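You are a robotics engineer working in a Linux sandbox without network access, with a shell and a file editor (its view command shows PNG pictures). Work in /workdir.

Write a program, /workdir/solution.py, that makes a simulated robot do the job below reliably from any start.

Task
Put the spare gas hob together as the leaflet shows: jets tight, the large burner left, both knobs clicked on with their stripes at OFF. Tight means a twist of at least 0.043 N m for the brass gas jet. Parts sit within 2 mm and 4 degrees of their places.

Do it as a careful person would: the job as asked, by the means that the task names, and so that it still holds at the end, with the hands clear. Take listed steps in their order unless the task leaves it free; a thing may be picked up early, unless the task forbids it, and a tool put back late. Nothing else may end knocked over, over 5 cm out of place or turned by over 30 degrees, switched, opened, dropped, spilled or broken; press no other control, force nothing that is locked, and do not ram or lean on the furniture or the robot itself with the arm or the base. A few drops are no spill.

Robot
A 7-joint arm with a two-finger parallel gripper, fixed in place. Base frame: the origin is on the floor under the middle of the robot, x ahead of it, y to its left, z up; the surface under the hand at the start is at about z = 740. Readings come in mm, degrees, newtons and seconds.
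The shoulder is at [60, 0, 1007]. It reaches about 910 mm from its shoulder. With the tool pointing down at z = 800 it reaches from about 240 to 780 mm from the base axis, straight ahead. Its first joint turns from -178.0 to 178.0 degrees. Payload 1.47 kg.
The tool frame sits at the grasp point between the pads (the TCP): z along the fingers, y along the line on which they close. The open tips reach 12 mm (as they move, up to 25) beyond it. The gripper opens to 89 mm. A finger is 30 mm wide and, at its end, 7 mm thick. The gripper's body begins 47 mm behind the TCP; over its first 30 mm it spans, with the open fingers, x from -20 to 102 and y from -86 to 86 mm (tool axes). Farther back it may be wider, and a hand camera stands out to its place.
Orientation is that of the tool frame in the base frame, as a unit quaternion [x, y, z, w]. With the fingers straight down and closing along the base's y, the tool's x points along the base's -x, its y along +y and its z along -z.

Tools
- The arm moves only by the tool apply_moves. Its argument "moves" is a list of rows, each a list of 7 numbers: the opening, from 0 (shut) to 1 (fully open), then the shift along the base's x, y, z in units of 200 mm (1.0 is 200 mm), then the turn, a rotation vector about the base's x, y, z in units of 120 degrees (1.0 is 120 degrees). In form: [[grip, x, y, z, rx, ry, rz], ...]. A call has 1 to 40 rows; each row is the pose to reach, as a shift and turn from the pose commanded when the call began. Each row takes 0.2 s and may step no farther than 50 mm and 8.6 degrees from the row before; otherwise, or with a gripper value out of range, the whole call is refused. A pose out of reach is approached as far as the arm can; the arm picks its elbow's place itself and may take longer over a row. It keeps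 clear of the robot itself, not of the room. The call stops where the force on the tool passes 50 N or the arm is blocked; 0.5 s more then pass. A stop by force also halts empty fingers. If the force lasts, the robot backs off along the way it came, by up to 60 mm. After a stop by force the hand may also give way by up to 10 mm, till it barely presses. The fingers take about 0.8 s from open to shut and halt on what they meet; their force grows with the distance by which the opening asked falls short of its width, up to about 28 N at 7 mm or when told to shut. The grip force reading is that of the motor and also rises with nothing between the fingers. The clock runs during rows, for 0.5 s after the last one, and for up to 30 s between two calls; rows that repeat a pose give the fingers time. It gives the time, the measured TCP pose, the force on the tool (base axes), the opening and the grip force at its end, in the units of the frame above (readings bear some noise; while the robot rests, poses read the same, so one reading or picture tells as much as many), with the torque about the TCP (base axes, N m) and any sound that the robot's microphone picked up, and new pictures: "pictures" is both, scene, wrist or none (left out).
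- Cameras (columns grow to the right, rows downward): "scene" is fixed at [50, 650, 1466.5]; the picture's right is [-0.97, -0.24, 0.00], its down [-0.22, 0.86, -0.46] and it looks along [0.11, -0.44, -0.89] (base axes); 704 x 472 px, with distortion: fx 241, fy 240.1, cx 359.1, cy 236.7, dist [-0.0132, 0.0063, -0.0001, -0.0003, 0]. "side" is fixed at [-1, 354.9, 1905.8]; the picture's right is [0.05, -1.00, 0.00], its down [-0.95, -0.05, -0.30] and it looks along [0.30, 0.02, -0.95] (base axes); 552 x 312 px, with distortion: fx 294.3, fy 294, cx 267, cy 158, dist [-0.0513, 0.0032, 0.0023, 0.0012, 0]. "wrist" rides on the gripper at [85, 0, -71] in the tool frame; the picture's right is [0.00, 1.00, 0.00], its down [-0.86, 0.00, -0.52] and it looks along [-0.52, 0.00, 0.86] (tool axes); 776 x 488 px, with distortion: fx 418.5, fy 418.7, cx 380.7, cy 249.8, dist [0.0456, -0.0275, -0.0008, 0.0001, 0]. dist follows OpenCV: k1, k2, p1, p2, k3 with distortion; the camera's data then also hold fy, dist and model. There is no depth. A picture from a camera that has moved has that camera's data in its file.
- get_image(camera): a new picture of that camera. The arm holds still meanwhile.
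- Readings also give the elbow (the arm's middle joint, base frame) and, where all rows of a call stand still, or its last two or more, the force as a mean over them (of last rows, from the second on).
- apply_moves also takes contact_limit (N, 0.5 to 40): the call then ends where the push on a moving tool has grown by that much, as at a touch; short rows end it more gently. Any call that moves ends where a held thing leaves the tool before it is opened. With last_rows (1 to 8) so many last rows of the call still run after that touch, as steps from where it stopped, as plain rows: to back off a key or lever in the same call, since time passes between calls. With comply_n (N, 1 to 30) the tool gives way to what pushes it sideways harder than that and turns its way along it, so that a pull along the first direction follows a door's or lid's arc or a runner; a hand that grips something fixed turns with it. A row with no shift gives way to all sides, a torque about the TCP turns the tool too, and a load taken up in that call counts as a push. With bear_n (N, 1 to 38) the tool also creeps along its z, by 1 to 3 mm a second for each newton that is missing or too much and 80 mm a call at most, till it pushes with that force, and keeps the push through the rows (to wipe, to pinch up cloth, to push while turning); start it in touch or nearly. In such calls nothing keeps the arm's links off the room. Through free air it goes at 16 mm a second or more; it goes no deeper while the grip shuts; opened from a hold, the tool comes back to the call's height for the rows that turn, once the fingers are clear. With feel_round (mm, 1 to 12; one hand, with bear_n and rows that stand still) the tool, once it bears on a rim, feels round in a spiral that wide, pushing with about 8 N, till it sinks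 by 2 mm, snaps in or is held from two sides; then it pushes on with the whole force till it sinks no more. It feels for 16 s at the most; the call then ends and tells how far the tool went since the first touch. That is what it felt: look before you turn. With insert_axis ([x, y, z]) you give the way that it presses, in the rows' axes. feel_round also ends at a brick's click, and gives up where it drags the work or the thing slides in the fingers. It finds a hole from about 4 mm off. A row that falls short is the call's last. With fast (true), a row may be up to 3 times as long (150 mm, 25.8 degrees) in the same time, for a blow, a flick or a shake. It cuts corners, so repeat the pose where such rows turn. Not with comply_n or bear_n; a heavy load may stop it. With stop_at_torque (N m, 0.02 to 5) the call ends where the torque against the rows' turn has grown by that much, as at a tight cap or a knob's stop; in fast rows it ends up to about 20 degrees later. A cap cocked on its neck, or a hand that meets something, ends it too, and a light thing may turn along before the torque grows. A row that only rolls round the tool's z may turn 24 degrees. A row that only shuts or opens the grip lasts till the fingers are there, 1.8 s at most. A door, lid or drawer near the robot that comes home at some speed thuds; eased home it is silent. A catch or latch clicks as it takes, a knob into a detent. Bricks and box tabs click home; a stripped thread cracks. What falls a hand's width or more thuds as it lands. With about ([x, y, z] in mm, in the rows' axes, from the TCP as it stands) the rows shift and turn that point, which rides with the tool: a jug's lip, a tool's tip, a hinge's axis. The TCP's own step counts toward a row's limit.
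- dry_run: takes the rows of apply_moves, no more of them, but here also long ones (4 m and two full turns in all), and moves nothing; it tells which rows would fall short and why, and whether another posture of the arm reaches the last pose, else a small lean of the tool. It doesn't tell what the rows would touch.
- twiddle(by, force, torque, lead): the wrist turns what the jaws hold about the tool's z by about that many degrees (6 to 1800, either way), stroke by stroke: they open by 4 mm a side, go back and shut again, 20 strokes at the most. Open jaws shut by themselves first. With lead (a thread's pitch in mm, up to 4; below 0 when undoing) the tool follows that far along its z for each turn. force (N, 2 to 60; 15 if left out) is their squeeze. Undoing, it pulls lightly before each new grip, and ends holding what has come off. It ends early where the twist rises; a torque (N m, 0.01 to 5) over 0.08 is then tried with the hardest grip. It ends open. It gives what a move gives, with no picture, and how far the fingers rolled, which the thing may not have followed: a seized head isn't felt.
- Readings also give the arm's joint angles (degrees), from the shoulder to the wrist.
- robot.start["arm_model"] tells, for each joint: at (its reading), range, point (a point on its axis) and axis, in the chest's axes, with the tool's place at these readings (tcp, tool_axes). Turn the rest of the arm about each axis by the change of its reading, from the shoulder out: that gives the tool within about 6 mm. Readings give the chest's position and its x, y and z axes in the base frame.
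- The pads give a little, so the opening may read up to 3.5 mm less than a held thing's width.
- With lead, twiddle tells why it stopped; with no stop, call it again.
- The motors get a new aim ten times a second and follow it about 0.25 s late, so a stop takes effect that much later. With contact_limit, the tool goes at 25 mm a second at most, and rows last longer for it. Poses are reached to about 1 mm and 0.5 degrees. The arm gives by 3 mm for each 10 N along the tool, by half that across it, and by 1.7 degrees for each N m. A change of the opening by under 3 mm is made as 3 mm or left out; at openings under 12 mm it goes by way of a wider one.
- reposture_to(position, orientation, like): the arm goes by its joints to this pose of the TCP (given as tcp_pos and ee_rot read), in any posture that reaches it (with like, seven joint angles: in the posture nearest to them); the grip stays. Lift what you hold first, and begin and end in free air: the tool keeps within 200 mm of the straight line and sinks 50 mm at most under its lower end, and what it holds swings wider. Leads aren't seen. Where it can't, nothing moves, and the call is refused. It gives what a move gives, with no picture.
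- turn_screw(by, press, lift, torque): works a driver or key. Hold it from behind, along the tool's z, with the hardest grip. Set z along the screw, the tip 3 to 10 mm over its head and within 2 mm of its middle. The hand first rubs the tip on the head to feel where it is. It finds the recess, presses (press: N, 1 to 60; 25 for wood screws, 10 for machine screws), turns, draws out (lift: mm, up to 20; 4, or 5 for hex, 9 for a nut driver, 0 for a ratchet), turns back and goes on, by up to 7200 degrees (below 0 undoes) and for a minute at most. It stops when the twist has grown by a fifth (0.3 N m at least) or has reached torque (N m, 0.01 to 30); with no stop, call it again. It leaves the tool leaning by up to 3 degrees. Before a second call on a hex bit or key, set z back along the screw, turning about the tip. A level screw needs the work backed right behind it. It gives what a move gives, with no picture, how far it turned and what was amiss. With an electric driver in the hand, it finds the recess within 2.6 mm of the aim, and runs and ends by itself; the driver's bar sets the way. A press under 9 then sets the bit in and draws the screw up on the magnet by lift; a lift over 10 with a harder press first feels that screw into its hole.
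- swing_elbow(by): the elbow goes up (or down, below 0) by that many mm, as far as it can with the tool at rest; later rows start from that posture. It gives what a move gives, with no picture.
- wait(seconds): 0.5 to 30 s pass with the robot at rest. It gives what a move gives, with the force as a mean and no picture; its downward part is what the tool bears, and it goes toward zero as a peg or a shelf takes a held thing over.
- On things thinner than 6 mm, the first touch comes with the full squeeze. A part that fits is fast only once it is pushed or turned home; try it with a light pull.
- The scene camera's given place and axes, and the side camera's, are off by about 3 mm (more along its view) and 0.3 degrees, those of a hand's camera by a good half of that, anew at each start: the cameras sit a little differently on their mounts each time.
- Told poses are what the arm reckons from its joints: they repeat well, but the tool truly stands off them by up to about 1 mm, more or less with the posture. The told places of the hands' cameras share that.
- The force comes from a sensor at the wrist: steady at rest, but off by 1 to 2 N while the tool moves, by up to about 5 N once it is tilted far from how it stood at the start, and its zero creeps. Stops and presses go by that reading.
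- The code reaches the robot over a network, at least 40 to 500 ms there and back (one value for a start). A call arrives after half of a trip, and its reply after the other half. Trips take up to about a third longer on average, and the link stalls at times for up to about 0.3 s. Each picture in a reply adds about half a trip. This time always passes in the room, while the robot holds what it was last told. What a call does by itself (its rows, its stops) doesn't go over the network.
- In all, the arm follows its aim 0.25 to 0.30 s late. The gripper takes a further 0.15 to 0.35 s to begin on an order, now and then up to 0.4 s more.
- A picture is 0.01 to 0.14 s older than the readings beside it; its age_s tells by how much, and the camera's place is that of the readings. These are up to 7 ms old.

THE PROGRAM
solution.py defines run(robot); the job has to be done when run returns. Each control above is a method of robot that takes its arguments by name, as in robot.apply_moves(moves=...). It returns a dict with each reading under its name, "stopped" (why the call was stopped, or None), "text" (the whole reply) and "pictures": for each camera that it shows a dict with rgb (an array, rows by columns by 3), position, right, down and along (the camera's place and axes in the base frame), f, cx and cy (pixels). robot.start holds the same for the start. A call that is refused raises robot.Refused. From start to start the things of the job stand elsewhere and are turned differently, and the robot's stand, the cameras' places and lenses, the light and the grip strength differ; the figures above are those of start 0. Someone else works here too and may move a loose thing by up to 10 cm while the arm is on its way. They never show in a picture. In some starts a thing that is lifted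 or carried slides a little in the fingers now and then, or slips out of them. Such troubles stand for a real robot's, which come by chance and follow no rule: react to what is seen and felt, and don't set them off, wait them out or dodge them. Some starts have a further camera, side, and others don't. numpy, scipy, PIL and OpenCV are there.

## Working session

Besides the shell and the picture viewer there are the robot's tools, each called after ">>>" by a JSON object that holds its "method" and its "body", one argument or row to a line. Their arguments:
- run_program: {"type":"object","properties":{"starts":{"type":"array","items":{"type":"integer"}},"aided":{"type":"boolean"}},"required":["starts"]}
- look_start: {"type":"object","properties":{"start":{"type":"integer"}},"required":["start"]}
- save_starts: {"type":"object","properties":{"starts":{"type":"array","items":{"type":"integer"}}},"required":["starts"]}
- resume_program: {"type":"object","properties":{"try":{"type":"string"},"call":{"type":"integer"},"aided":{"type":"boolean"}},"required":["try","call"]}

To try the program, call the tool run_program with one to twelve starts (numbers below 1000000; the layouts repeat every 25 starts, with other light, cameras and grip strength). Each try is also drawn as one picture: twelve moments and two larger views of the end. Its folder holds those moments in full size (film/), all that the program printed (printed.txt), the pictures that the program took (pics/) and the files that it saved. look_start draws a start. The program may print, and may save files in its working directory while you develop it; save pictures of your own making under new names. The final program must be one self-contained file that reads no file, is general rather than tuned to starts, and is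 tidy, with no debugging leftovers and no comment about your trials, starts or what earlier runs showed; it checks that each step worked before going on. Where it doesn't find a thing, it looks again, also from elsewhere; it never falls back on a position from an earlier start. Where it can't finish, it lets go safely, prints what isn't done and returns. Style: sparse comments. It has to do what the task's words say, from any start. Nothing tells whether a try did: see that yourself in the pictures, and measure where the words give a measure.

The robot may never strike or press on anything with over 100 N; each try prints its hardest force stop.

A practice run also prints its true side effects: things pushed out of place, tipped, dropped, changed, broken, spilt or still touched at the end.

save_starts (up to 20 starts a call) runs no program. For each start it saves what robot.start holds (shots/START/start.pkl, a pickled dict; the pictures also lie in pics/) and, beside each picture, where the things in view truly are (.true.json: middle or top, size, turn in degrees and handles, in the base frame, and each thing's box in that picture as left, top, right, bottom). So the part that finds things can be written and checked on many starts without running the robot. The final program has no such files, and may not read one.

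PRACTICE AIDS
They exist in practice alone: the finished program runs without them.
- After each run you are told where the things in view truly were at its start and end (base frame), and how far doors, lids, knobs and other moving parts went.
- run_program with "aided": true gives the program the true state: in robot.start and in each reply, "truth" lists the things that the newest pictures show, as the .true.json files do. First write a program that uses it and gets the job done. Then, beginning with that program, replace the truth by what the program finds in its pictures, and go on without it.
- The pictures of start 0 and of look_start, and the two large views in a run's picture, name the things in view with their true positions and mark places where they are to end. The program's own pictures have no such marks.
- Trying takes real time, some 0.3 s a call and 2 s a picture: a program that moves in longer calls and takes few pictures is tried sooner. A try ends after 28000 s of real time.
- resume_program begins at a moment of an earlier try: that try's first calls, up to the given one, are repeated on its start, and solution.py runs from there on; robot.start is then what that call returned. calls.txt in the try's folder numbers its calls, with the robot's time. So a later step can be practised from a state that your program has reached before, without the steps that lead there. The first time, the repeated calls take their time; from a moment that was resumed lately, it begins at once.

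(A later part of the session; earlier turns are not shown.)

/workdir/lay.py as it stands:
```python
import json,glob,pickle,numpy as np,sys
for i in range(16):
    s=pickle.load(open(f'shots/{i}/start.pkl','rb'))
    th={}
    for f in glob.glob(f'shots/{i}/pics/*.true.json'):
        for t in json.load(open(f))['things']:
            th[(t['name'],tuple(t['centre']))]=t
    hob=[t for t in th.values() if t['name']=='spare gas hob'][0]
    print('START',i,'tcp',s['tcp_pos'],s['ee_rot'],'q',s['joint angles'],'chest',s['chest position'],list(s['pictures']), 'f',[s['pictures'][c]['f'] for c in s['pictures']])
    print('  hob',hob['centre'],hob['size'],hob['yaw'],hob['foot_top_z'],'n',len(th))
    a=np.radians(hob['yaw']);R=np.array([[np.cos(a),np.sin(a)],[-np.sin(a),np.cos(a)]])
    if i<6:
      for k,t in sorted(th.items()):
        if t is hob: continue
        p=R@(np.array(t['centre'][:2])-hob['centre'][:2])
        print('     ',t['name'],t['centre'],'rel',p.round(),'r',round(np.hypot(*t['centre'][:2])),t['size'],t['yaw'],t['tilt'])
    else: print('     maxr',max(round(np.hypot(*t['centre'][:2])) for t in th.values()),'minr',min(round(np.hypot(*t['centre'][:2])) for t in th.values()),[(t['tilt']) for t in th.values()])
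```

>>> {"method": "run_program", "body": {
  "starts": [0],
  "aided": true
}}

```text
start 0: the program ran to its end; ended at 16 s after 10 calls; force stops 0; side effects: none; picture: runs/003_start0/film.png
truly, at the start (base frame, mm): spare gas hob middle [446.0, 379.0, 770.0], turned -41.0 degrees; mixing tube middle [379.0, 59.0, 753.0], turned 15.0 degrees; steel drip ring middle [503.0, 19.0, 747.0], turned -51.0 degrees; large burner crown middle [747.0, -91.0, 749.0], turned -121.0 degrees; large burner cap middle [595.0, -91.0, 748.0], turned 120.0 degrees; iron pan support middle [729.0, 128.0, 768.0], turned 43.0 degrees; mixing tube middle [237.0, 305.0, 753.0], turned 19.0 degrees; steel drip ring middle [142.0, 535.0, 747.0], turned 25.0 degrees; small burner crown middle [-55.0, 605.0, 749.0], turned -161.0 degrees; small burner cap middle [84.0, 729.0, 748.0], turned 126.0 degrees; iron pan support middle [293.0, 674.0, 768.0], turned 26.0 degrees; brass gas jet middle [376.0, 163.0, 747.0], turned -146.0 degrees; black gas knob middle [419.0, 128.0, 753.0], turned -39.0 degrees; brass gas jet middle [333.0, 189.0, 747.0], turned 119.0 degrees; black gas knob middle [132.0, 337.0, 753.0], turned -11.0 degrees
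truly, at the end (base frame, mm): spare gas hob middle [446.0, 379.0, 770.0], turned -41.0 degrees; mixing tube middle [379.0, 59.0, 753.0], turned 15.0 degrees; steel drip ring middle [503.0, 19.0, 747.0], turned -51.0 degrees; large burner crown middle [747.0, -91.0, 749.0], turned -121.0 degrees; large burner cap middle [595.0, -91.0, 748.0], turned 120.0 degrees; iron pan support middle [729.0, 128.0, 768.0], turned 43.0 degrees; mixing tube middle [237.0, 305.0, 753.0], turned 19.0 degrees; steel drip ring middle [142.0, 535.0, 747.0], turned 25.0 degrees; small burner crown middle [-55.0, 605.0, 749.0], turned -161.0 degrees; small burner cap middle [84.0, 729.0, 748.0], turned 126.0 degrees; iron pan support middle [293.0, 674.0, 768.0], turned 26.0 degrees; brass gas jet middle [376.0, 163.0, 747.0], turned -146.0 degrees; black gas knob middle [419.0, 128.0, 753.0], turned -39.0 degrees; brass gas jet middle [333.0, 189.0, 747.0], turned 119.0 degrees; black gas knob middle [132.0, 337.0, 753.0], turned -11.0 degrees; gas hob leaflet middle [713.0, 520.0, 873.0], turned -45.0 degrees
': 'row 1 (row 1: joint 7 at its end (1 is at the shoulder); short by 442.0 mm and 1.0 degrees; no clear posture reaches the last pose from here)', 'truth': [{'name': 'spare gas hob', 'centre': [446.0, 379.0, 770.0], 'size': [382.0, 240.0, 61.0], 'yaw': -41.0, 'tilt': 0, 'foot_top_z': [740.0, 801.0]}, {'name': 'mixing tube', 'centre': [379.0, 59.0, 753.0], 'size': [26.0, 26.0, 26.0], 'yaw': 15.0, 'tilt': 0, 'foot_top_z': [740.0, 766.0]}, {'name': 'steel drip ring', 'centre': [503.0, 19.0, 747.0], 'size': [112.0, 112.0, 15.0], 'yaw': -51.0, 'tilt': 0, 'foot_top_z': [740.0, 755.0]}, {'name': 'large burner crown', 'centre': [747.0, -91.0, 749.0], 'size': [58.0, 58.0, 18.0], 'yaw': -121.0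, 'tilt': 0, 'foot_top_z': [740.0, 758.0]}, {'name': 'large burner cap', 'centre': [595.0, -91.0, 748.0], 'size': [60.0, 60.0, 15.0], 'yaw': 120.0, 'tilt': 0, 'foot_top_z': [740.0, 755.0]}, {'name': 'iron pan support', 'centre': [729.0, 128.0, 768.0], 'size': [150.0, 150.0, 56.0], 'yaw': 43.0, 'tilt': 0, 'foot_top_z': [740.0, 796.0]}, {'name': 'mixing tube', 'centre': [237.0, 305.0, 753.0], 'size': [26.0, 26.0, 26.0], 'yaw': 19.0, 'tilt': 0, 'foot_top_z': [740.0, 766.0]}, {'name': 'steel drip ring', 'centre': [142.0, 535.0, 747.0], 'size': [112.0, 112.0, 15.0], 'yaw': 25.0, 'tilt': 0, 'foot_top_z': [740.0, 755.0]}, {'name': 'small burner crown', 'centre': [-55.0, 605.0, 749.0], 'size': [42.0, 42.0, 18.0], 'yaw': -161.0, 'tilt': 0, 'foot_top_z': [740.0, 758.0]}, {'name': 'small burner cap', 'centre': [84.0, 729.0, 748.0], 'size': [44.0, 44.0, 15.0], 'yaw': 126.0, 'tilt': 0, 'foot_top_z': [740.0, 755.0]}, {'name': 'iron pan support', 'centre': [293.0, 674.0, 768.0], 'size': [150.0, 150.0, 56.0], 'yaw': 26.0, 'tilt': 0, 'foot_top_z': [740.0, 796.0]}, {'name': 'brass gas jet', 'centre': [376.0, 163.0, 747.0], 'size': [14.0, 14.0, 18.0], 'yaw': -146.0, 'tilt': 90, 'foot_top_z': [740.0, 754.0]}, {'name': 'black gas knob', 'centre': [419.0, 128.0, 753.0], 'size': [36.0, 36.0, 27.0], 'yaw': -39.0, 'tilt': 0, 'foot_top_z': [740.0, 767.0]}, {'name': 'brass gas jet', 'centre': [333.0, 189.0, 747.0], 'size': [14.0, 14.0, 18.0], 'yaw': 119.0, 'tilt': 90, 'foot_top_z': [740.0, 754.0]}, {'name': 'black gas knob', 'centre': [132.0, 337.0, 753.0], 'size': [36.0, 36.0, 27.0], 'yaw': -11.0, 'tilt': 0, 'foot_top_z': [740.0, 767.0]}, {'name': 'gas hob leaflet', 'centre': [713.0, 520.0, 873.0], 'size': [420.0, 193.0, 265.0], 'yaw': -45.0, 'tilt': 0, 'foot_top_z': [740.0, 1005.0]}], 'pictures':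 {}}
```

```bash
cd /workdir; ls -R runs/003_start0 | head -60; cut -c1-400 runs/003_start0/printed.txt | head -60; cat runs/003_start0/calls.txt
```

```text
runs/003_start0:
calls.txt
film
film.png
pics
printed.txt
solution.py

runs/003_start0/film:
00_0s.png
01_0s.png
02_6s.png
03_6s.png
04_6s.png
05_6s.png
06_12s.png
07_12s.png
08_12s.png
09_12s.png
10_16s.png
11_16s.png

runs/003_start0/pics:
000_scene.json
000_scene.png
000_side.json
000_side.png
000_wrist.json
000_wrist.png
001_wrist.json
001_wrist.png
002_wrist.json
002_wrist.png
003_wrist.json
003_wrist.png
005_wrist.json
005_wrist.png
006_wrist.json
006_wrist.png
007_wrist.json
007_wrist.png
009_wrist.json
009_wrist.png
010_wrist.json
010_wrist.png
011_wrist.json
011_wrist.png
{'name': 'spare gas hob', 'centre': [446.0, 379.0, 770.0], 'size': [382.0, 240.0, 61.0], 'yaw': -41.0, 'tilt': 0, 'foot_top_z': [740.0, 801.0]}
t 3.0 p [464.9, 401.0, 1108.8] e [ 0.   0.3 -0. ] re [-0.1 -0.1 -0.2] F [-0.1, 0.0, -0.3] M [0.01, -0.03, -0.01] w 88.8 0.0 q [139.7, -22.4, -82.5, 101.6, -28.2, 58.9, -165.7]  
time: 3.0
tcp_pos: [464.9, 401.0, 1108.8]
ee_rot: [-0.404, 0.891, 0.084, 0.188]
force: [-0.1, 0.0, -0.3]
moment: [0.01, -0.03, -0.01]
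width: 88.8
grasp_force: 0.0
joint angles: [139.7, -22.4, -82.5, 101.6, -28.2, 58.9, -165.7]
elbow: [173.9, -28.0, 1281.0]
joints allow a turn about the tool's z of: [360.0, -20.0]
chest position: [-0.0, 0.2, 1007.0]
chest axes: [[1.0, 0.0, 0.0], [0.0, 1.0, 0.0], [0.0, 0.0, 1.0]]
t 4.4 p [472.6, 498.5, 1097.0] e [ -5.2 -69.5   8.5] re [ 0.   0.1 -0.1] F [-0.3, 0.3, 0.0] M [-0.05, -0.03, -0.03] w 88.8 0.0 q [175.4, -43.3, -93.8, 81.4, -54.5, 72.7, -150.8]  
time: 4.4
tcp_pos: [472.6, 498.5, 1097.0]
ee_rot: [-0.405, 0.891, 0.086, 0.187]
force: [-0.3, 0.3, 0.0]
moment: [-0.05, -0.03, -0.03]
width: 88.8
grasp_force: 0.0
joint angles: [175.4, -43.3, -93.8, 81.4, -54.5, 72.7, -150.8]
elbow: [266.9, 36.1, 1217.8]
out of reach, approached as far as the arm can: row 3 (row 3: joint 1 at its end (1 is at the shoulder); short by 28.0 mm and 0.0 degrees)
joints allow a turn about the tool's z of: [320.0, -20.0]
chest position: [-0.0, 0.2, 1007.0]
chest axes: [[1.0, 0.0, 0.0], [0.0, 1.0, 0.0], [0.0, 0.0, 1.0]]
t 6.2 p [623.6, 367.2, 1096.3] e [ -5.1 -69.5   7.8] re [ 0.   0.1 -0.1] F [-0.3, 0.0, -0.1] M [0.01, -0.04, -0.01] w 88.8 0.0 q [163.7, -50.4, -93.5, 71.8, -54.4, 75.5, -171.4]  
time: 6.2
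tcp_pos: [623.6, 367.2, 1096.3]
ee_rot: [-0.405, 0.891, 0.086, 0.187]
force: [-0.3, 0.0, -0.1]
moment: [0.01, -0.04, -0.01]
width: 88.8
grasp_force: 0.0
joint angles: [163.7, -50.4, -93.5, 71.8, -54.4, 75.5, -171.4]
elbow: [292.9, -13.0, 1191.1]
joints allow a turn about the tool's z of: [360.0, 0.0]
chest position: [-0.0, 0.2, 1007.0]
chest axes: [[1.0, -0.0001, 0.0], [0.0001, 1.0, 0.0], [0.0, 0.0, 1.0]]
t 8.2 p [439.5, 460.7, 986.5] e [ -5.4 -69.5   8. ] re [-0.1  0.1 -0. ] F [-0.1, 0.2, -0.4] M [-0.01, -0.03, -0.01] w 88.8 0.1 q [160.1, -44.4, -91.1, 107.8, -61.0, 57.3, -141.1]  
time: 8.2
tcp_pos: [439.5, 460.7, 986.5]
ee_rot: [-0.406, 0.891, 0.085, 0.187]
force: [-0.1, 0.2, -0.4]
moment: [-0.01, -0.03, -0.01]
width: 88.8
grasp_force: 0.1
joint angles: [160.1, -44.4, -91.1, 107.8, -61.0, 57.3, -141.1]
elbow: [271.1, -20.8, 1215.0]
joints allow a turn about the tool's z of: [330.0, -40.0]
chest position: [-0.0, 0.2, 1007.0]
chest axes: [[1.0, 0.0001, 0.0], [-0.0001, 1.0, 0.0], [0.0, 0.0, 1.0]]
t 10.1 p [590.8, 329.1, 986.5] e [ -5.1 -69.9   8. ] re [-0.1  0.3  0. ] F [-0.1, 0.2, -0.3] M [-0.01, -0.03, -0.02] w 88.8 0.0 q [145.9, -53.1, -91.8, 99.9, -59.9, 59.7, -164.2]  
time: 10.1
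tcp_pos: [590.8, 329.1, 986.5]
ee_rot: [-0.406, 0.891, 0.086, 0.185]
force: [-0.1, 0.2, -0.3]
moment: [-0.01, -0.03, -0.02]
1 3.0 s apply_moves
2 4.4 s apply_moves
3 6.2 s apply_moves
4 8.2 s apply_moves
5 10.1 s apply_moves
6 11.7 s apply_moves
7 13.3 s apply_moves
8 15.7 s apply_moves
9 15.8 s get_image
10 15.9 s dry_run
```

```bash
cd /workdir; python3 -c "
import cv2,numpy as np
ims=[cv2.rotate(cv2.imread(f'runs/003_start0/pics/{i:03d}_wrist.png'),cv2.ROTATE_180) for i in [1,2,3,5,6,7]]
cv2.imwrite('m.png',np.vstack([np.hstack(ims[i*2:i*2+2]) for i in range(3)]))
ims=[cv2.rotate(cv2.imread(f'runs/003_start0/pics/{i:03d}_wrist.png'),cv2.ROTATE_180) for i in [9,10]]
cv2.imwrite('m2.png',np.hstack(ims))
"
```

```text
(no output)
```

View /workdir/m.png

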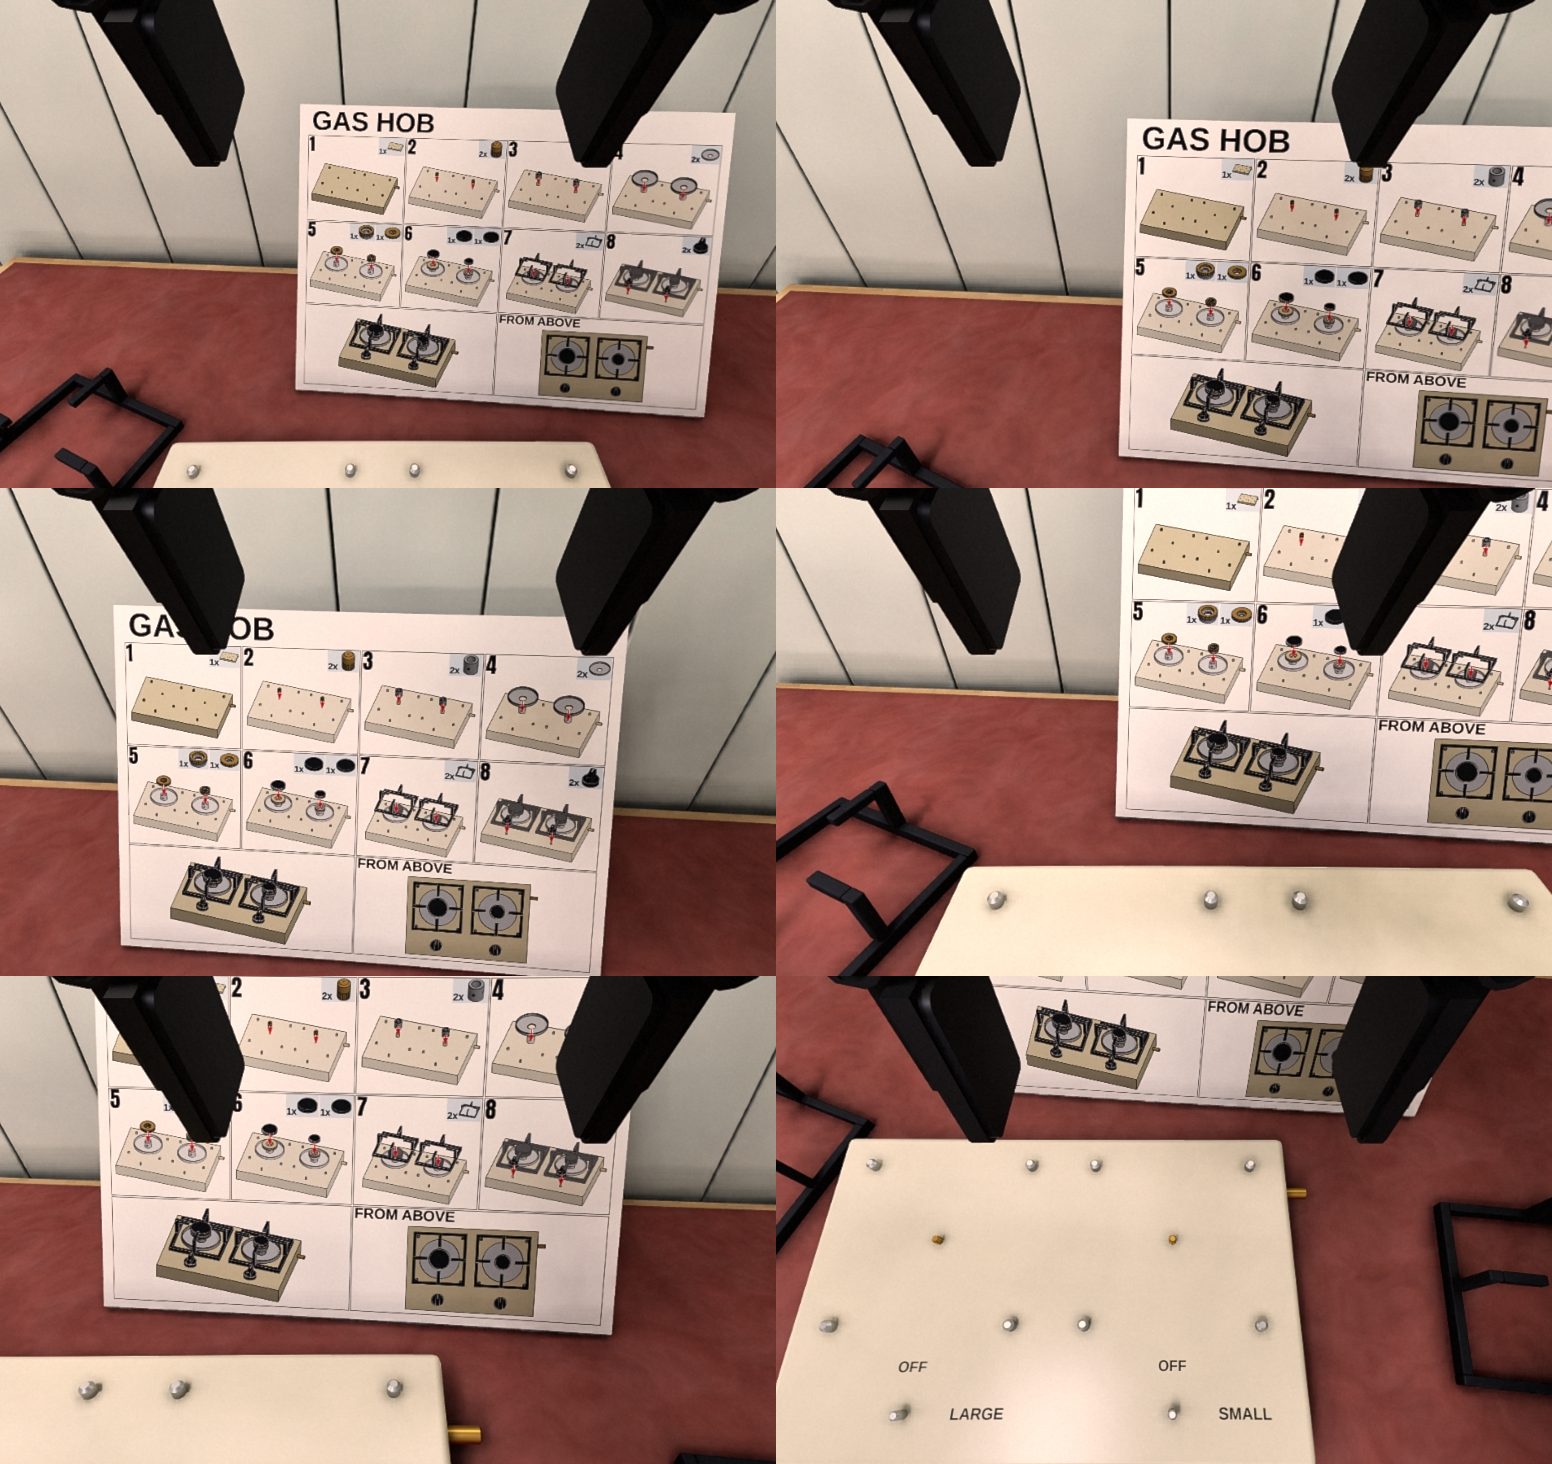

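View /workdir/m2.png

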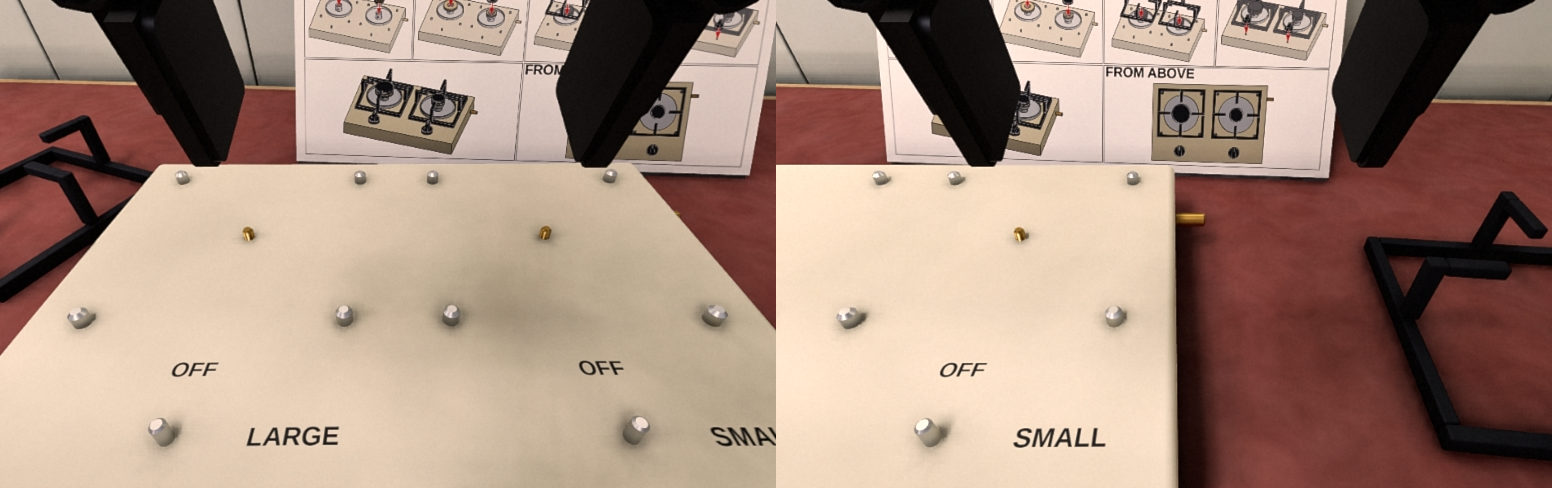

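```bash
cd /workdir
cat > base.py <<'E'
import numpy as np, cv2, pickle
from scipy.spatial.transform import Rotation as Rot, Slerp
def Rz(a): return Rot.from_euler('z',a,degrees=True).as_matrix()
def Ry(a): return Rot.from_euler('y',a,degrees=True).as_matrix()
def Rx(a): return Rot.from_euler('x',a,degrees=True).as_matrix()
def wrap(a): return (a+180)%360-180
def tool(yaw,pitch=0.):
    "camera side toward heading yaw; pitch>0 points the fingers toward that heading, raising the camera"
    return Rz(yaw)@Ry(-pitch)@np.diag([1.,-1,-1])
CAM=np.array([85,0,-71.]); CAMDIR=np.array([-.518,0,.8555])
SH=np.array([60.,0,1007])
def azim(p): return np.degrees(np.arctan2(p[1],p[0]-60))
class Kin:
    def __init__(s,start):
        m=start['arm_model']; s.q0=np.array(m['at']); s.rng=np.array(m['range'])
        c=np.array(start['chest position']); s.pt=np.array(m['point'])+c; s.ax=np.array(m['axis']); s.ax/=np.linalg.norm(s.ax,axis=1)[:,None]
        s.p0=np.array(start['tcp_pos']); s.R0=Rot.from_quat(start['ee_rot']).as_matrix()
    def fk(s,q):
        R=np.eye(3); t=np.zeros(3); A=[];P=[]
        for i in range(7):
            A.append(R@s.ax[i]); P.append(R@s.pt[i]+t)
            Ri=cv2.Rodrigues(s.ax[i]*np.radians(q[i]-s.q0[i]))[0]
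            t=t+R@(s.pt[i]-Ri@s.pt[i]); R=R@Ri
        return R@s.p0+t,R@s.R0,np.array(A),np.array(P)
    def ik(s,p,R,q=None):
        if q is None:
            az=azim(p); q=np.array([az,20,0,90,0,70,wrap(az-np.degrees(np.arctan2(R[1,0],R[0,0])))])
        q=np.array(q,float)
        for it in range(80):
            pp,RR,A,P=s.fk(q)
            e=np.r_[(p-pp)/300,cv2.Rodrigues(R@RR.T)[0].ravel()]
            J=np.vstack([np.cross(A,pp-P).T/300,A.T])
            Ji=J.T@np.linalg.inv(J@J.T+1e-4*np.eye(6))
            n=np.zeros(7); n[2]=-np.radians(q[2])*.3
            d=Ji@e+(n-Ji@(J@n))*(it<60)
            d*=min(1,.3/max(1e-9,abs(d).max()))
            q=np.clip(q+np.degrees(d),s.rng[:,0]+2,s.rng[:,1]-2); q[3]=min(q[3],178)
            if abs(d).max()<1e-4: break
        return q,np.linalg.norm(e)*300
class Arm:
    def __init__(s,robot):
        s.r=robot; s.last=robot.start; s.g=1.; s.k=Kin(robot.start)
    @property
    def p(s): return np.array(s.last['tcp_pos'])
    @property
    def R(s): return Rot.from_quat(s.last['ee_rot']).as_matrix()
    def go(s,p=None,R=None,g=None,step=45,hold=0,say=True,**kw):
        p=s.p if p is None else np.array(p,float); R=s.R if R is None else R; g=s.g if g is None else g
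        d=p-s.p; rv=Rot.from_matrix(R@s.R.T).as_rotvec(degrees=True)
        n=int(max(1,np.ceil(np.linalg.norm(d)/step),np.ceil(np.linalg.norm(rv)/8)))
        rows=[[g,*(d*k/n/200),*(rv*k/n/120)] for k in range(1,n+1)]
        rows=[[float(x) for x in r] for r in rows+[rows[-1]]*hold]
        s.last=s.r.apply_moves(moves=rows,**kw); s.g=g
        if say: s.say(p,R)
        return s.last
    def rel(s,rows,say=True,**kw):
        rows=[[float(x) for x in (r[0],r[1]/200,r[2]/200,r[3]/200,*(np.array(r[4:] if len(r)>4 else [0,0,0])/120))] for r in rows]
        s.last=s.r.apply_moves(moves=rows,**kw); s.g=rows[-1][0]
        if say: s.say()
        return s.last
    def jump(s,p,R):
        q,e=s.k.ik(p,R)
        s.last=s.r.reposture_to(position=[float(x) for x in p],orientation=[float(x) for x in Rot.from_matrix(R).as_quat()],like=[float(x) for x in q])
        print('jump like',q.round(),round(e,1)); s.say(p,R)
    def say(s,p=None,R=None):
        l=s.last
        x='' if p is None else f"e {(s.p-p).round(1)} re {Rot.from_matrix(s.R@R.T).as_rotvec(degrees=True).round(1)}"
        known=('time','tcp_pos','ee_rot','force:','moment','width','grasp_force','joint angles','elbow','chest','joints allow')
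        ex=[t for t in l['text'].split('\n') if not t.startswith(known)]
        print('t',l['time'],'p',l['tcp_pos'],x,'F',l['force'],'M',l['moment'],'w',l['width'],l['grasp_force'],'q',np.round(l['joint angles']).astype(int).tolist(),*ex)
    def snap(s,name,cam='wrist'):
        im=s.r.get_image(camera=cam)['pictures'][cam]
        pickle.dump(dict(im=im,p=s.p,R=s.R,w=s.last['width']),open(name+'.pkl','wb'))
        return im
def cam_at(target,R,dist,up=0):
    d=R@(Ry(up)@CAMDIR)
    return np.array(target)-d*dist-R@CAM
E
cat > e1.py <<'E'
def run(robot):
    a=Arm(robot)
    T=robot.start['truth']
    hob=[t for t in T if t['name']=='spare gas hob'][0]
    H=Rz(hob['yaw']); c=np.array([*hob['centre'][:2],740.])
    W=lambda *v: c+H@np.array(v,float)
    a.jump(np.array([400,100,1000.]),tool(10))
    items=[('jet',[376,163,747]),('jet2',[333,189,747]),('knob',[419,128,753]),('tube',[379,59,753]),('ring',[503,19,747]),('capL',[595,-91,748]),('crownS',[-55,605,749]),('stud',W(-97,32,55)),('spin',W(-97,-88,55)),('peg',W(-30,-30,55))]
    for n,p in items:
        p=np.array(p,float); az=azim(p)
        a.go(a.p*[1,1,0]+[0,0,930])
        yaw=az+90 if n in('stud','spin','peg','capL','crownS') else az
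        for i,(pitch,h) in enumerate([(0,45),(25,50)]):
            R=tool(yaw,pitch)
            q=p+[0,0,h]+Rz(yaw)@[-15 if pitch==0 else -45,0,0]
            if i==0: a.go(q*[1,1,0]+[0,0,930],R,say=False)
            a.go(q,R,hold=1)
            a.snap(f'{n}{i}')
        R=tool(yaw,-10)
        a.go(p+[0,0,60]+Rz(yaw)@[-60,0,0],R,hold=1); a.snap(f'{n}2')
    a.go(a.p*[1,1,0]+[0,0,960])
    p=np.array([293,674,768.]); az=azim(p)
    for i,(yaw,pitch,h,o) in enumerate([(az+150,-10,100,-40),(az+90,0,90,0),(az+130,20,60,-100)]):
        a.go(p+[0,0,h]+Rz(yaw)@[o,0,0],tool(yaw,pitch),hold=1); a.snap(f'sup{i}')
E
cat base.py e1.py > solution.py
```

```text
(no output)
```

>>> {"method": "run_program", "body": {
  "starts": [0],
  "aided": true
}}

```text
start 0: the program ran to its end; ended at 96 s after 88 calls; force stops 0; side effects: none; picture: runs/004_start0/film.png
truly, at the start (base frame, mm): spare gas hob middle [446.0, 379.0, 770.0], turned -41.0 degrees; mixing tube middle [379.0, 59.0, 753.0], turned 15.0 degrees; steel drip ring middle [503.0, 19.0, 747.0], turned -51.0 degrees; large burner crown middle [747.0, -91.0, 749.0], turned -121.0 degrees; large burner cap middle [595.0, -91.0, 748.0], turned 120.0 degrees; iron pan support middle [729.0, 128.0, 768.0], turned 43.0 degrees; mixing tube middle [237.0, 305.0, 753.0], turned 19.0 degrees; steel drip ring middle [142.0, 535.0, 747.0], turned 25.0 degrees; small burner crown middle [-55.0, 605.0, 749.0], turned -161.0 degrees; small burner cap middle [84.0, 729.0, 748.0], turned 126.0 degrees; iron pan support middle [293.0, 674.0, 768.0], turned 26.0 degrees; brass gas jet middle [376.0, 163.0, 747.0], turned -146.0 degrees; black gas knob middle [419.0, 128.0, 753.0], turned -39.0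 degrees; brass gas jet middle [333.0, 189.0, 747.0], turned 119.0 degrees; black gas knob middle [132.0, 337.0, 753.0], turned -11.0 degrees
truly, at the end (base frame, mm): spare gas hob middle [446.0, 379.0, 770.0], turned -41.0 degrees; mixing tube middle [379.0, 59.0, 753.0], turned 15.0 degrees; steel drip ring middle [503.0, 19.0, 747.0], turned -51.0 degrees; large burner crown middle [747.0, -91.0, 749.0], turned -121.0 degrees; large burner cap middle [595.0, -91.0, 748.0], turned 120.0 degrees; iron pan support middle [729.0, 128.0, 768.0], turned 43.0 degrees; mixing tube middle [237.0, 305.0, 753.0], turned 19.0 degrees; steel drip ring middle [142.0, 535.0, 747.0], turned 25.0 degrees; small burner crown middle [-55.0, 605.0, 749.0], turned -161.0 degrees; small burner cap middle [84.0, 729.0, 748.0], turned 126.0 degrees; iron pan support middle [293.0, 674.0, 768.0], turned 26.0 degrees; black gas knob middle [473.0, 109.0, 753.0], turned -32.0 degrees; black gas knob middle [132.0, 337.0, 753.0], turned -11.0 degrees; gas hob leaflet middle [713.0, 520.0, 873.0], turned -45.0 degrees
.01] w 88.8 0.1 q [98, 30, 1, 82, -11, 67, -88]
t 69.9 p [406.1, 456.6, 839.6] e [ 0.1 -1.5 -0.4] re [-0.2 -0.2 -0.2] F [-0.3, 0.4, -0.3] M [-0.05, -0.04, 0.0] w 88.8 0.2 q [68, 29, -17, 101, 10, 52, -98]
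t 71.5 p [430.8, 441.5, 845.8] e [0.4 0.9 0.8] re [ 0.3 -0.1 -0.3] F [-0.1, 0.1, -0.2] M [0.01, -0.01, 0.0] w 88.8 0.0 q [48, 32, -8, 95, 32, 63, -121]
t 73.6 p [442.5, 431.9, 854.9] e [-0.1  0.  -0.1] re [-0.3  0.2  0. ] F [-0.1, 0.2, -0.2] M [-0.02, -0.02, 0.0] w 88.8 0.1 q [70, 29, -21, 100, 0, 53, -93]
t 74.7 p [441.9, 431.0, 929.5] e [-0.6 -0.9 -0.5] re [0. 0. 0.] F [0.2, -0.3, -0.5] M [0.04, 0.01, 0.0] w 88.8 0.0 q [70, 23, -21, 95, -2, 63, -93]
t 77.4 p [328.1, 368.1, 839.1] e [ 0.6  0.3 -0.9] re [-0.1  0.1 -0.1] F [-0.1, 0.5, 0.0] M [-0.06, -0.01, 0.0] w 88.8 0.1 q [70, 8, -16, 130, 4, 42, -95]
t 79.1 p [351.9, 351.6, 845.7] e [-0.4  0.6  0.7] re [ 0.  -0.5  0. ] F [-0.2, 0.3, 0.0] M [-0.02, -0.03, 0.0] w 88.8 0.1 q [60, 13, -20, 124, 34, 56, -129]
t 81.0 p [365.2, 342.8, 854.9] e [ 0.5  0.2 -0.1] re [-0.3  0.4 -0.1] F [-0.3, 0.3, -0.7] M [-0.06, -0.05, 0.0] w 88.8 0.0 q [74, 8, -22, 129, -10, 44, -87]
t 82.0 p [365.4, 342.3, 928.8] e [ 0.2 -0.5 -1.2] re [ 0.1 -0.  -0.1] F [0.0, 0.2, -0.4] M [-0.02, 0.0, -0.01] w 88.8 0.0 q [73, 0, -21, 124, -12, 56, -87]
t 84.5 p [414.4, 365.9, 840.9] e [-0.3 -0.   0.9] re [-0.1  0.   0.1] F [0.0, 0.3, -0.1] M [-0.03, 0.0, 0.01] w 88.8 0.0 q [69, 18, -24, 117, 10, 46, -99]
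t 86.1 p [437.0, 346.2, 844.4] e [ 0.1  0.5 -0.6] re [-0.   0.   0.2] F [-0.8, 0.4, -0.3] M [-0.03, -0.09, -0.01] w 88.8 0.0 q [50, 22, -18, 111, 36, 60, -127]
t 88.0 p [447.9, 335.9, 855.2] e [-0.1  0.3  0.2] re [ 0.3  0.2 -0.3] F [-0.3, -0.1, -0.4] M [0.01, -0.05, 0.01] w 88.8 0.1 q [72, 18, -30, 117, -1, 46, -93]
t 89.3 p [447.1, 335.4, 959.5] e [-0.8 -0.5 -0.5] re [0.  0.1 0.1] F [0.0, 0.4, -0.3] M [-0.05, -0.01, -0.01] w 88.8 0.1 q [72, 9, -29, 109, -6, 62, -91]
t 92.4 p [324.1, 700.1, 868.5] e [ 0.9 -0.1  0.5] re [0.2 0.  0.1] F [-0.4, 0.2, 0.0] M [-0.02, -0.07, -0.01] w 88.8 0.1 q [72, 62, -4, 40, -2, 69, -150]
t 94.9 p [292.5, 674.5, 858.1] e [-0.5  0.5  0.1] re [-0.2 -0.3 -0.3] F [-0.2, 0.3, -0.2] M [-0.05, -0.04, 0.01] w 88.8 0.0 q [74, 65, -8, 35, 7, 81, -92]
t 95.8 p [297.1, 674.9, 856.4] e [-89.3 -34.8  28.4] re [  0.1 -19.5 -37.7] F [-0.1, 0.2, -0.8] M [-0.05, -0.02, 0.01] w 88.8 0.1 q [72, 72, -7, 22, 8, 87, -94] out of reach, approached as far as the arm can: row 1 (row 1: the arm is stretched; short by 13.0 mm and 5.0 degrees)
```

```bash
cd /workdir; cat > vw.py <<'E'
import pickle,cv2,numpy as np,json
def load(f): return pickle.load(open(f,'rb'))
def proj(im,P):
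    P=np.atleast_2d(P)-im['position']; x=P@im['right']/(P@im['along']); y=P@im['down']/(P@im['along'])
    k1,k2,p1,p2,k3=im.get('dist',[0]*5); r=x*x+y*y; g=1+k1*r+k2*r*r+k3*r**3
    return np.c_[im['cx']+im['f']*(x*g+2*p1*x*y+p2*(r+2*x*x)),im['cy']+im.get('fy',im['f'])*(y*g+p1*(r+2*y*y)+2*p2*x*y)]
def crop(im,P,mm,out=400,gamma=1):
    u=proj(im,P)[0]; d=(np.array(P)-im['position'])@im['along']; s=out/(mm*im['f']/d)
    M=np.array([[s,0,out/2-s*u[0]],[0,s,out/2-s*u[1]]])
    o=cv2.warpAffine(im['rgb'][...,::-1],M,(out,out),flags=cv2.INTER_CUBIC)
    return (255*(o/255.)**gamma).astype(np.uint8)
def grid(ims,n,f='m.png'):
    ims=list(ims)
    while len(ims)%n: ims.append(np.zeros_like(ims[0]))
    cv2.imwrite(f,np.vstack([np.hstack(ims[i:i+n]) for i in range(0,len(ims),n)]))
E
python3 -c "
from vw import *
from base import Rz
W=lambda *v: np.array([446,379,740.])+Rz(-41)@np.array(v,float)
d='runs/004_start0/'
o=[]
for n,p,mm,g in [('jet',[376,163,747],45,1),('jet2',[333,189,747],45,1),('tube',[379,59,753],60,1),('crownS',[-55,605,749],70,1),('capL',[595,-91,748],90,.5),('ring',[503,19,747],150,1)]:
    for i in range(3): o.append(crop(load(f'{d}{n}{i}.pkl')['im'],p,mm,260,g))
grid(o,6)
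grid([load(f'{d}{n}.pkl')['im']['rgb'][...,::-1] for n in ['knob0','stud0','spin1','sup0']],2,'m2.png')
"
```

```text
(no output)
```

View /workdir/m.png

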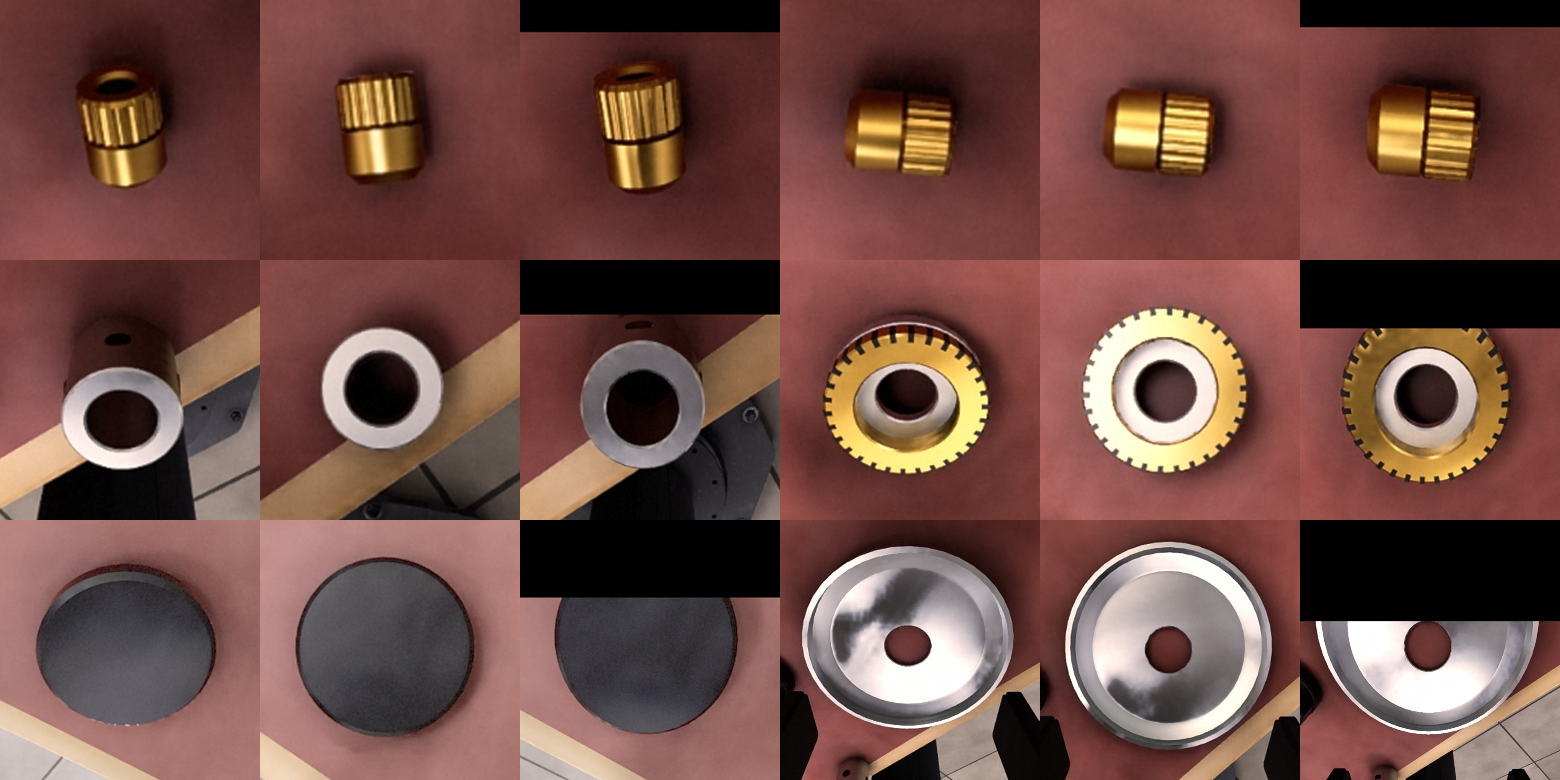

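View /workdir/m2.png

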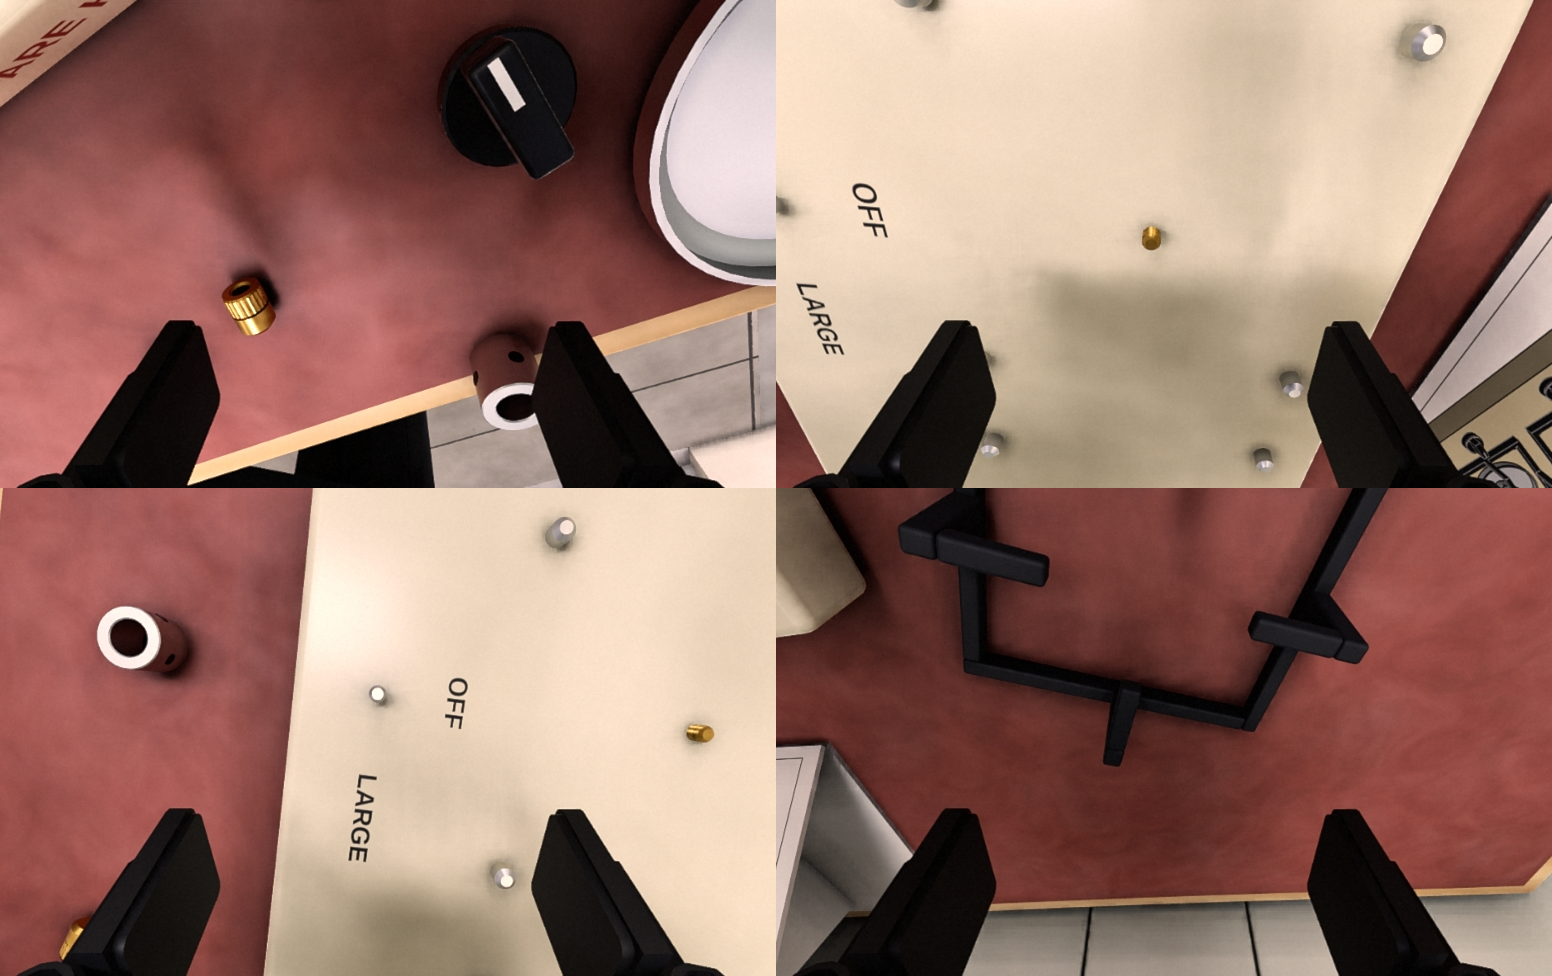

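```bash
cd /workdir; cat > e1.py <<'E'
def run(robot):
    a=Arm(robot)
    T=robot.start['truth']
    hob=[t for t in T if t['name']=='spare gas hob'][0]
    H=Rz(hob['yaw']); c=np.array([*hob['centre'][:2],740.])
    W=lambda *v: c+H@np.array(v,float)
    az=hob['yaw']+90
    a.jump(np.array([400,250,1000.]),tool(az))
    k=0
    for yaw,pitch,d,t in [(0,15,300,(-10,0)),(-60,20,280,(-10,0)),(-120,20,280,(-10,0)),(-90,25,170,(-90,0)),(-90,25,170,(80,0)),(0,25,170,(80,0)),(0,25,170,(-90,0)),(90,25,170,(-90,0)),(90,25,170,(80,0)),(120,10,280,(0,0)),(60,0,250,(0,0)),(0,-10,150,(-90,-40)),(0,-10,150,(80,-40))]:
        R=tool(az+yaw,pitch)
        a.go(cam_at(W(*t,55),R,d,0),R,hold=1,say=False); a.snap(f'hob{k}'); k+=1
    a.go(W(-10,-70,130),tool(az+90),say=False)
    for g,pitch in [(1,0),(.8,0),(.6,0),(.4,0),(.28,0),(.15,0),(0,0),(.15,-15),(.15,-25),(.15,10),(.15,20),(.15,30),(.15,45),(.15,60),(.15,70)]:
        R=tool(az+90,pitch)
        a.go(W(-10,-70,90),R,g=g,hold=3,say=False)
        a.go(W(-10,-70,50),step=3,contact_limit=2,say=False)
        print(g,pitch,end=' '); a.say()
        if pitch in(0,70) and g==.15: a.snap(f'f{pitch}')
        a.go(W(-10,-70,90),say=False)
E
cat base.py e1.py > solution.py
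```

```text
(no output)
```

>>> {"method": "run_program", "body": {
  "starts": [0],
  "aided": true
}}

```text
start 0: the program ran to its end; ended at 101 s after 75 calls; force stops 0; side effects: none; picture: runs/005_start0/film.png
truly, at the start (base frame, mm): spare gas hob middle [446.0, 379.0, 770.0], turned -41.0 degrees; mixing tube middle [379.0, 59.0, 753.0], turned 15.0 degrees; steel drip ring middle [503.0, 19.0, 747.0], turned -51.0 degrees; large burner crown middle [747.0, -91.0, 749.0], turned -121.0 degrees; large burner cap middle [595.0, -91.0, 748.0], turned 120.0 degrees; iron pan support middle [729.0, 128.0, 768.0], turned 43.0 degrees; mixing tube middle [237.0, 305.0, 753.0], turned 19.0 degrees; steel drip ring middle [142.0, 535.0, 747.0], turned 25.0 degrees; small burner crown middle [-55.0, 605.0, 749.0], turned -161.0 degrees; small burner cap middle [84.0, 729.0, 748.0], turned 126.0 degrees; iron pan support middle [293.0, 674.0, 768.0], turned 26.0 degrees; brass gas jet middle [376.0, 163.0, 747.0], turned -146.0 degrees; black gas knob middle [419.0, 128.0, 753.0], turned -39.0 degrees; brass gas jet middle [333.0, 189.0, 747.0], turned 119.0 degrees; black gas knob middle [132.0, 337.0, 753.0], turned -11.0 degrees
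truly, at the end (base frame, mm): spare gas hob middle [446.0, 379.0, 770.0], turned -41.0 degrees; mixing tube middle [379.0, 59.0, 753.0], turned 15.0 degrees; steel drip ring middle [503.0, 19.0, 747.0], turned -51.0 degrees; large burner crown middle [747.0, -91.0, 749.0], turned -121.0 degrees; large burner cap middle [595.0, -91.0, 748.0], turned 120.0 degrees; iron pan support middle [729.0, 128.0, 768.0], turned 43.0 degrees; mixing tube middle [237.0, 305.0, 753.0], turned 19.0 degrees; steel drip ring middle [142.0, 535.0, 747.0], turned 25.0 degrees; small burner crown middle [-55.0, 605.0, 749.0], turned -161.0 degrees; small burner cap middle [84.0, 729.0, 748.0], turned 126.0 degrees; iron pan support middle [293.0, 674.0, 768.0], turned 26.0 degrees; brass gas jet middle [376.0, 163.0, 747.0], turned -146.0 degrees; black gas knob middle [419.0, 128.0, 753.0], turned -39.0 degrees; brass gas jet middle [333.0, 189.0, 747.0], turned 119.0 degrees; black gas knob middle [132.0, 337.0, 753.0], turned -11.0 degrees; gas hob leaflet middle [713.0, 520.0, 873.0], turned -45.0 degrees
g as the tool got
0 0 t 65.9 p [392.3, 333.9, 814.1]  F [-0.3, 0.0, 0.7] M [-0.05, -0.03, 0.01] w 0.0 22.7 q [7, 18, 39, 127, -17, 41, -82] stopped in row 8: the force on the tool changed by as much as was asked; the commanded pose now lies on the row's line, as far along as the tool got
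0.15 -15 t 70.2 p [392.8, 333.3, 817.8]  F [0.1, 0.1, 0.1] M [-0.02, 0.01, 0.0] w 12.8 0.0 q [16, 17, 35, 126, -35, 46, -63] stopped in row 7: the force on the tool changed by as much as was asked; the commanded pose now lies on the row's line, as far along as the tool got
0.15 -25 t 74.3 p [392.7, 333.4, 818.9]  F [0.1, 0.7, -0.2] M [-0.11, 0.01, -0.04] w 12.8 0.0 q [23, 19, 33, 124, -45, 54, -52] stopped in row 6: the force on the tool changed by as much as was asked; the commanded pose now lies on the row's line, as far along as the tool got
0.15 10 t 79.1 p [393.4, 333.1, 817.0]  F [-0.5, 0.3, 0.5] M [-0.07, -0.1, 0.0] w 12.8 0.1 q [0, 19, 42, 126, -4, 41, -95] stopped in row 7: the force on the tool changed by as much as was asked; the commanded pose now lies on the row's line, as far along as the tool got
0.15 20 t 83.3 p [392.6, 332.3, 818.3]  F [-0.3, 0.1, 0.4] M [-0.05, -0.06, 0.0] w 12.8 0.2 q [-6, 22, 46, 125, 5, 44, -105] stopped in row 6: the force on the tool changed by as much as was asked; the commanded pose now lies on the row's line, as far along as the tool got
0.15 30 t 87.5 p [392.5, 332.5, 819.2]  F [-0.8, -0.2, 0.8] M [-0.03, -0.1, -0.02] w 12.8 0.5 q [-12, 27, 48, 122, 13, 48, -114] stopped in row 6: the force on the tool changed by as much as was asked; the commanded pose now lies on the row's line, as far along as the tool got
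0.15 45 t 91.7 p [393.0, 333.4, 817.9]  F [-0.5, 0.0, 0.8] M [-0.03, -0.07, -0.01] w 12.8 0.0 q [-17, 36, 50, 117, 18, 55, -122] stopped in row 6: the force on the tool changed by as much as was asked; the commanded pose now lies on the row's line, as far along as the tool got
0.15 60 t 96.0 p [392.8, 332.9, 815.2]  F [-1.2, 0.2, 0.6] M [-0.01, -0.06, -0.03] w 12.8 0.1 q [-21, 48, 50, 111, 22, 63, -127] stopped in row 7: the force on the tool changed by as much as was asked; the commanded pose now lies on the row's line, as far along as the tool got
0.15 70 t 100.6 p [392.3, 332.5, 812.9]  F [-1.0, -0.1, 0.2] M [-0.01, -0.06, -0.09] w 12.8 0.1 q [-22, 55, 49, 107, 23, 69, -129] stopped in row 8: the force on the tool changed by as much as was asked; the commanded pose now lies on the row's line, as far along as the tool got
```

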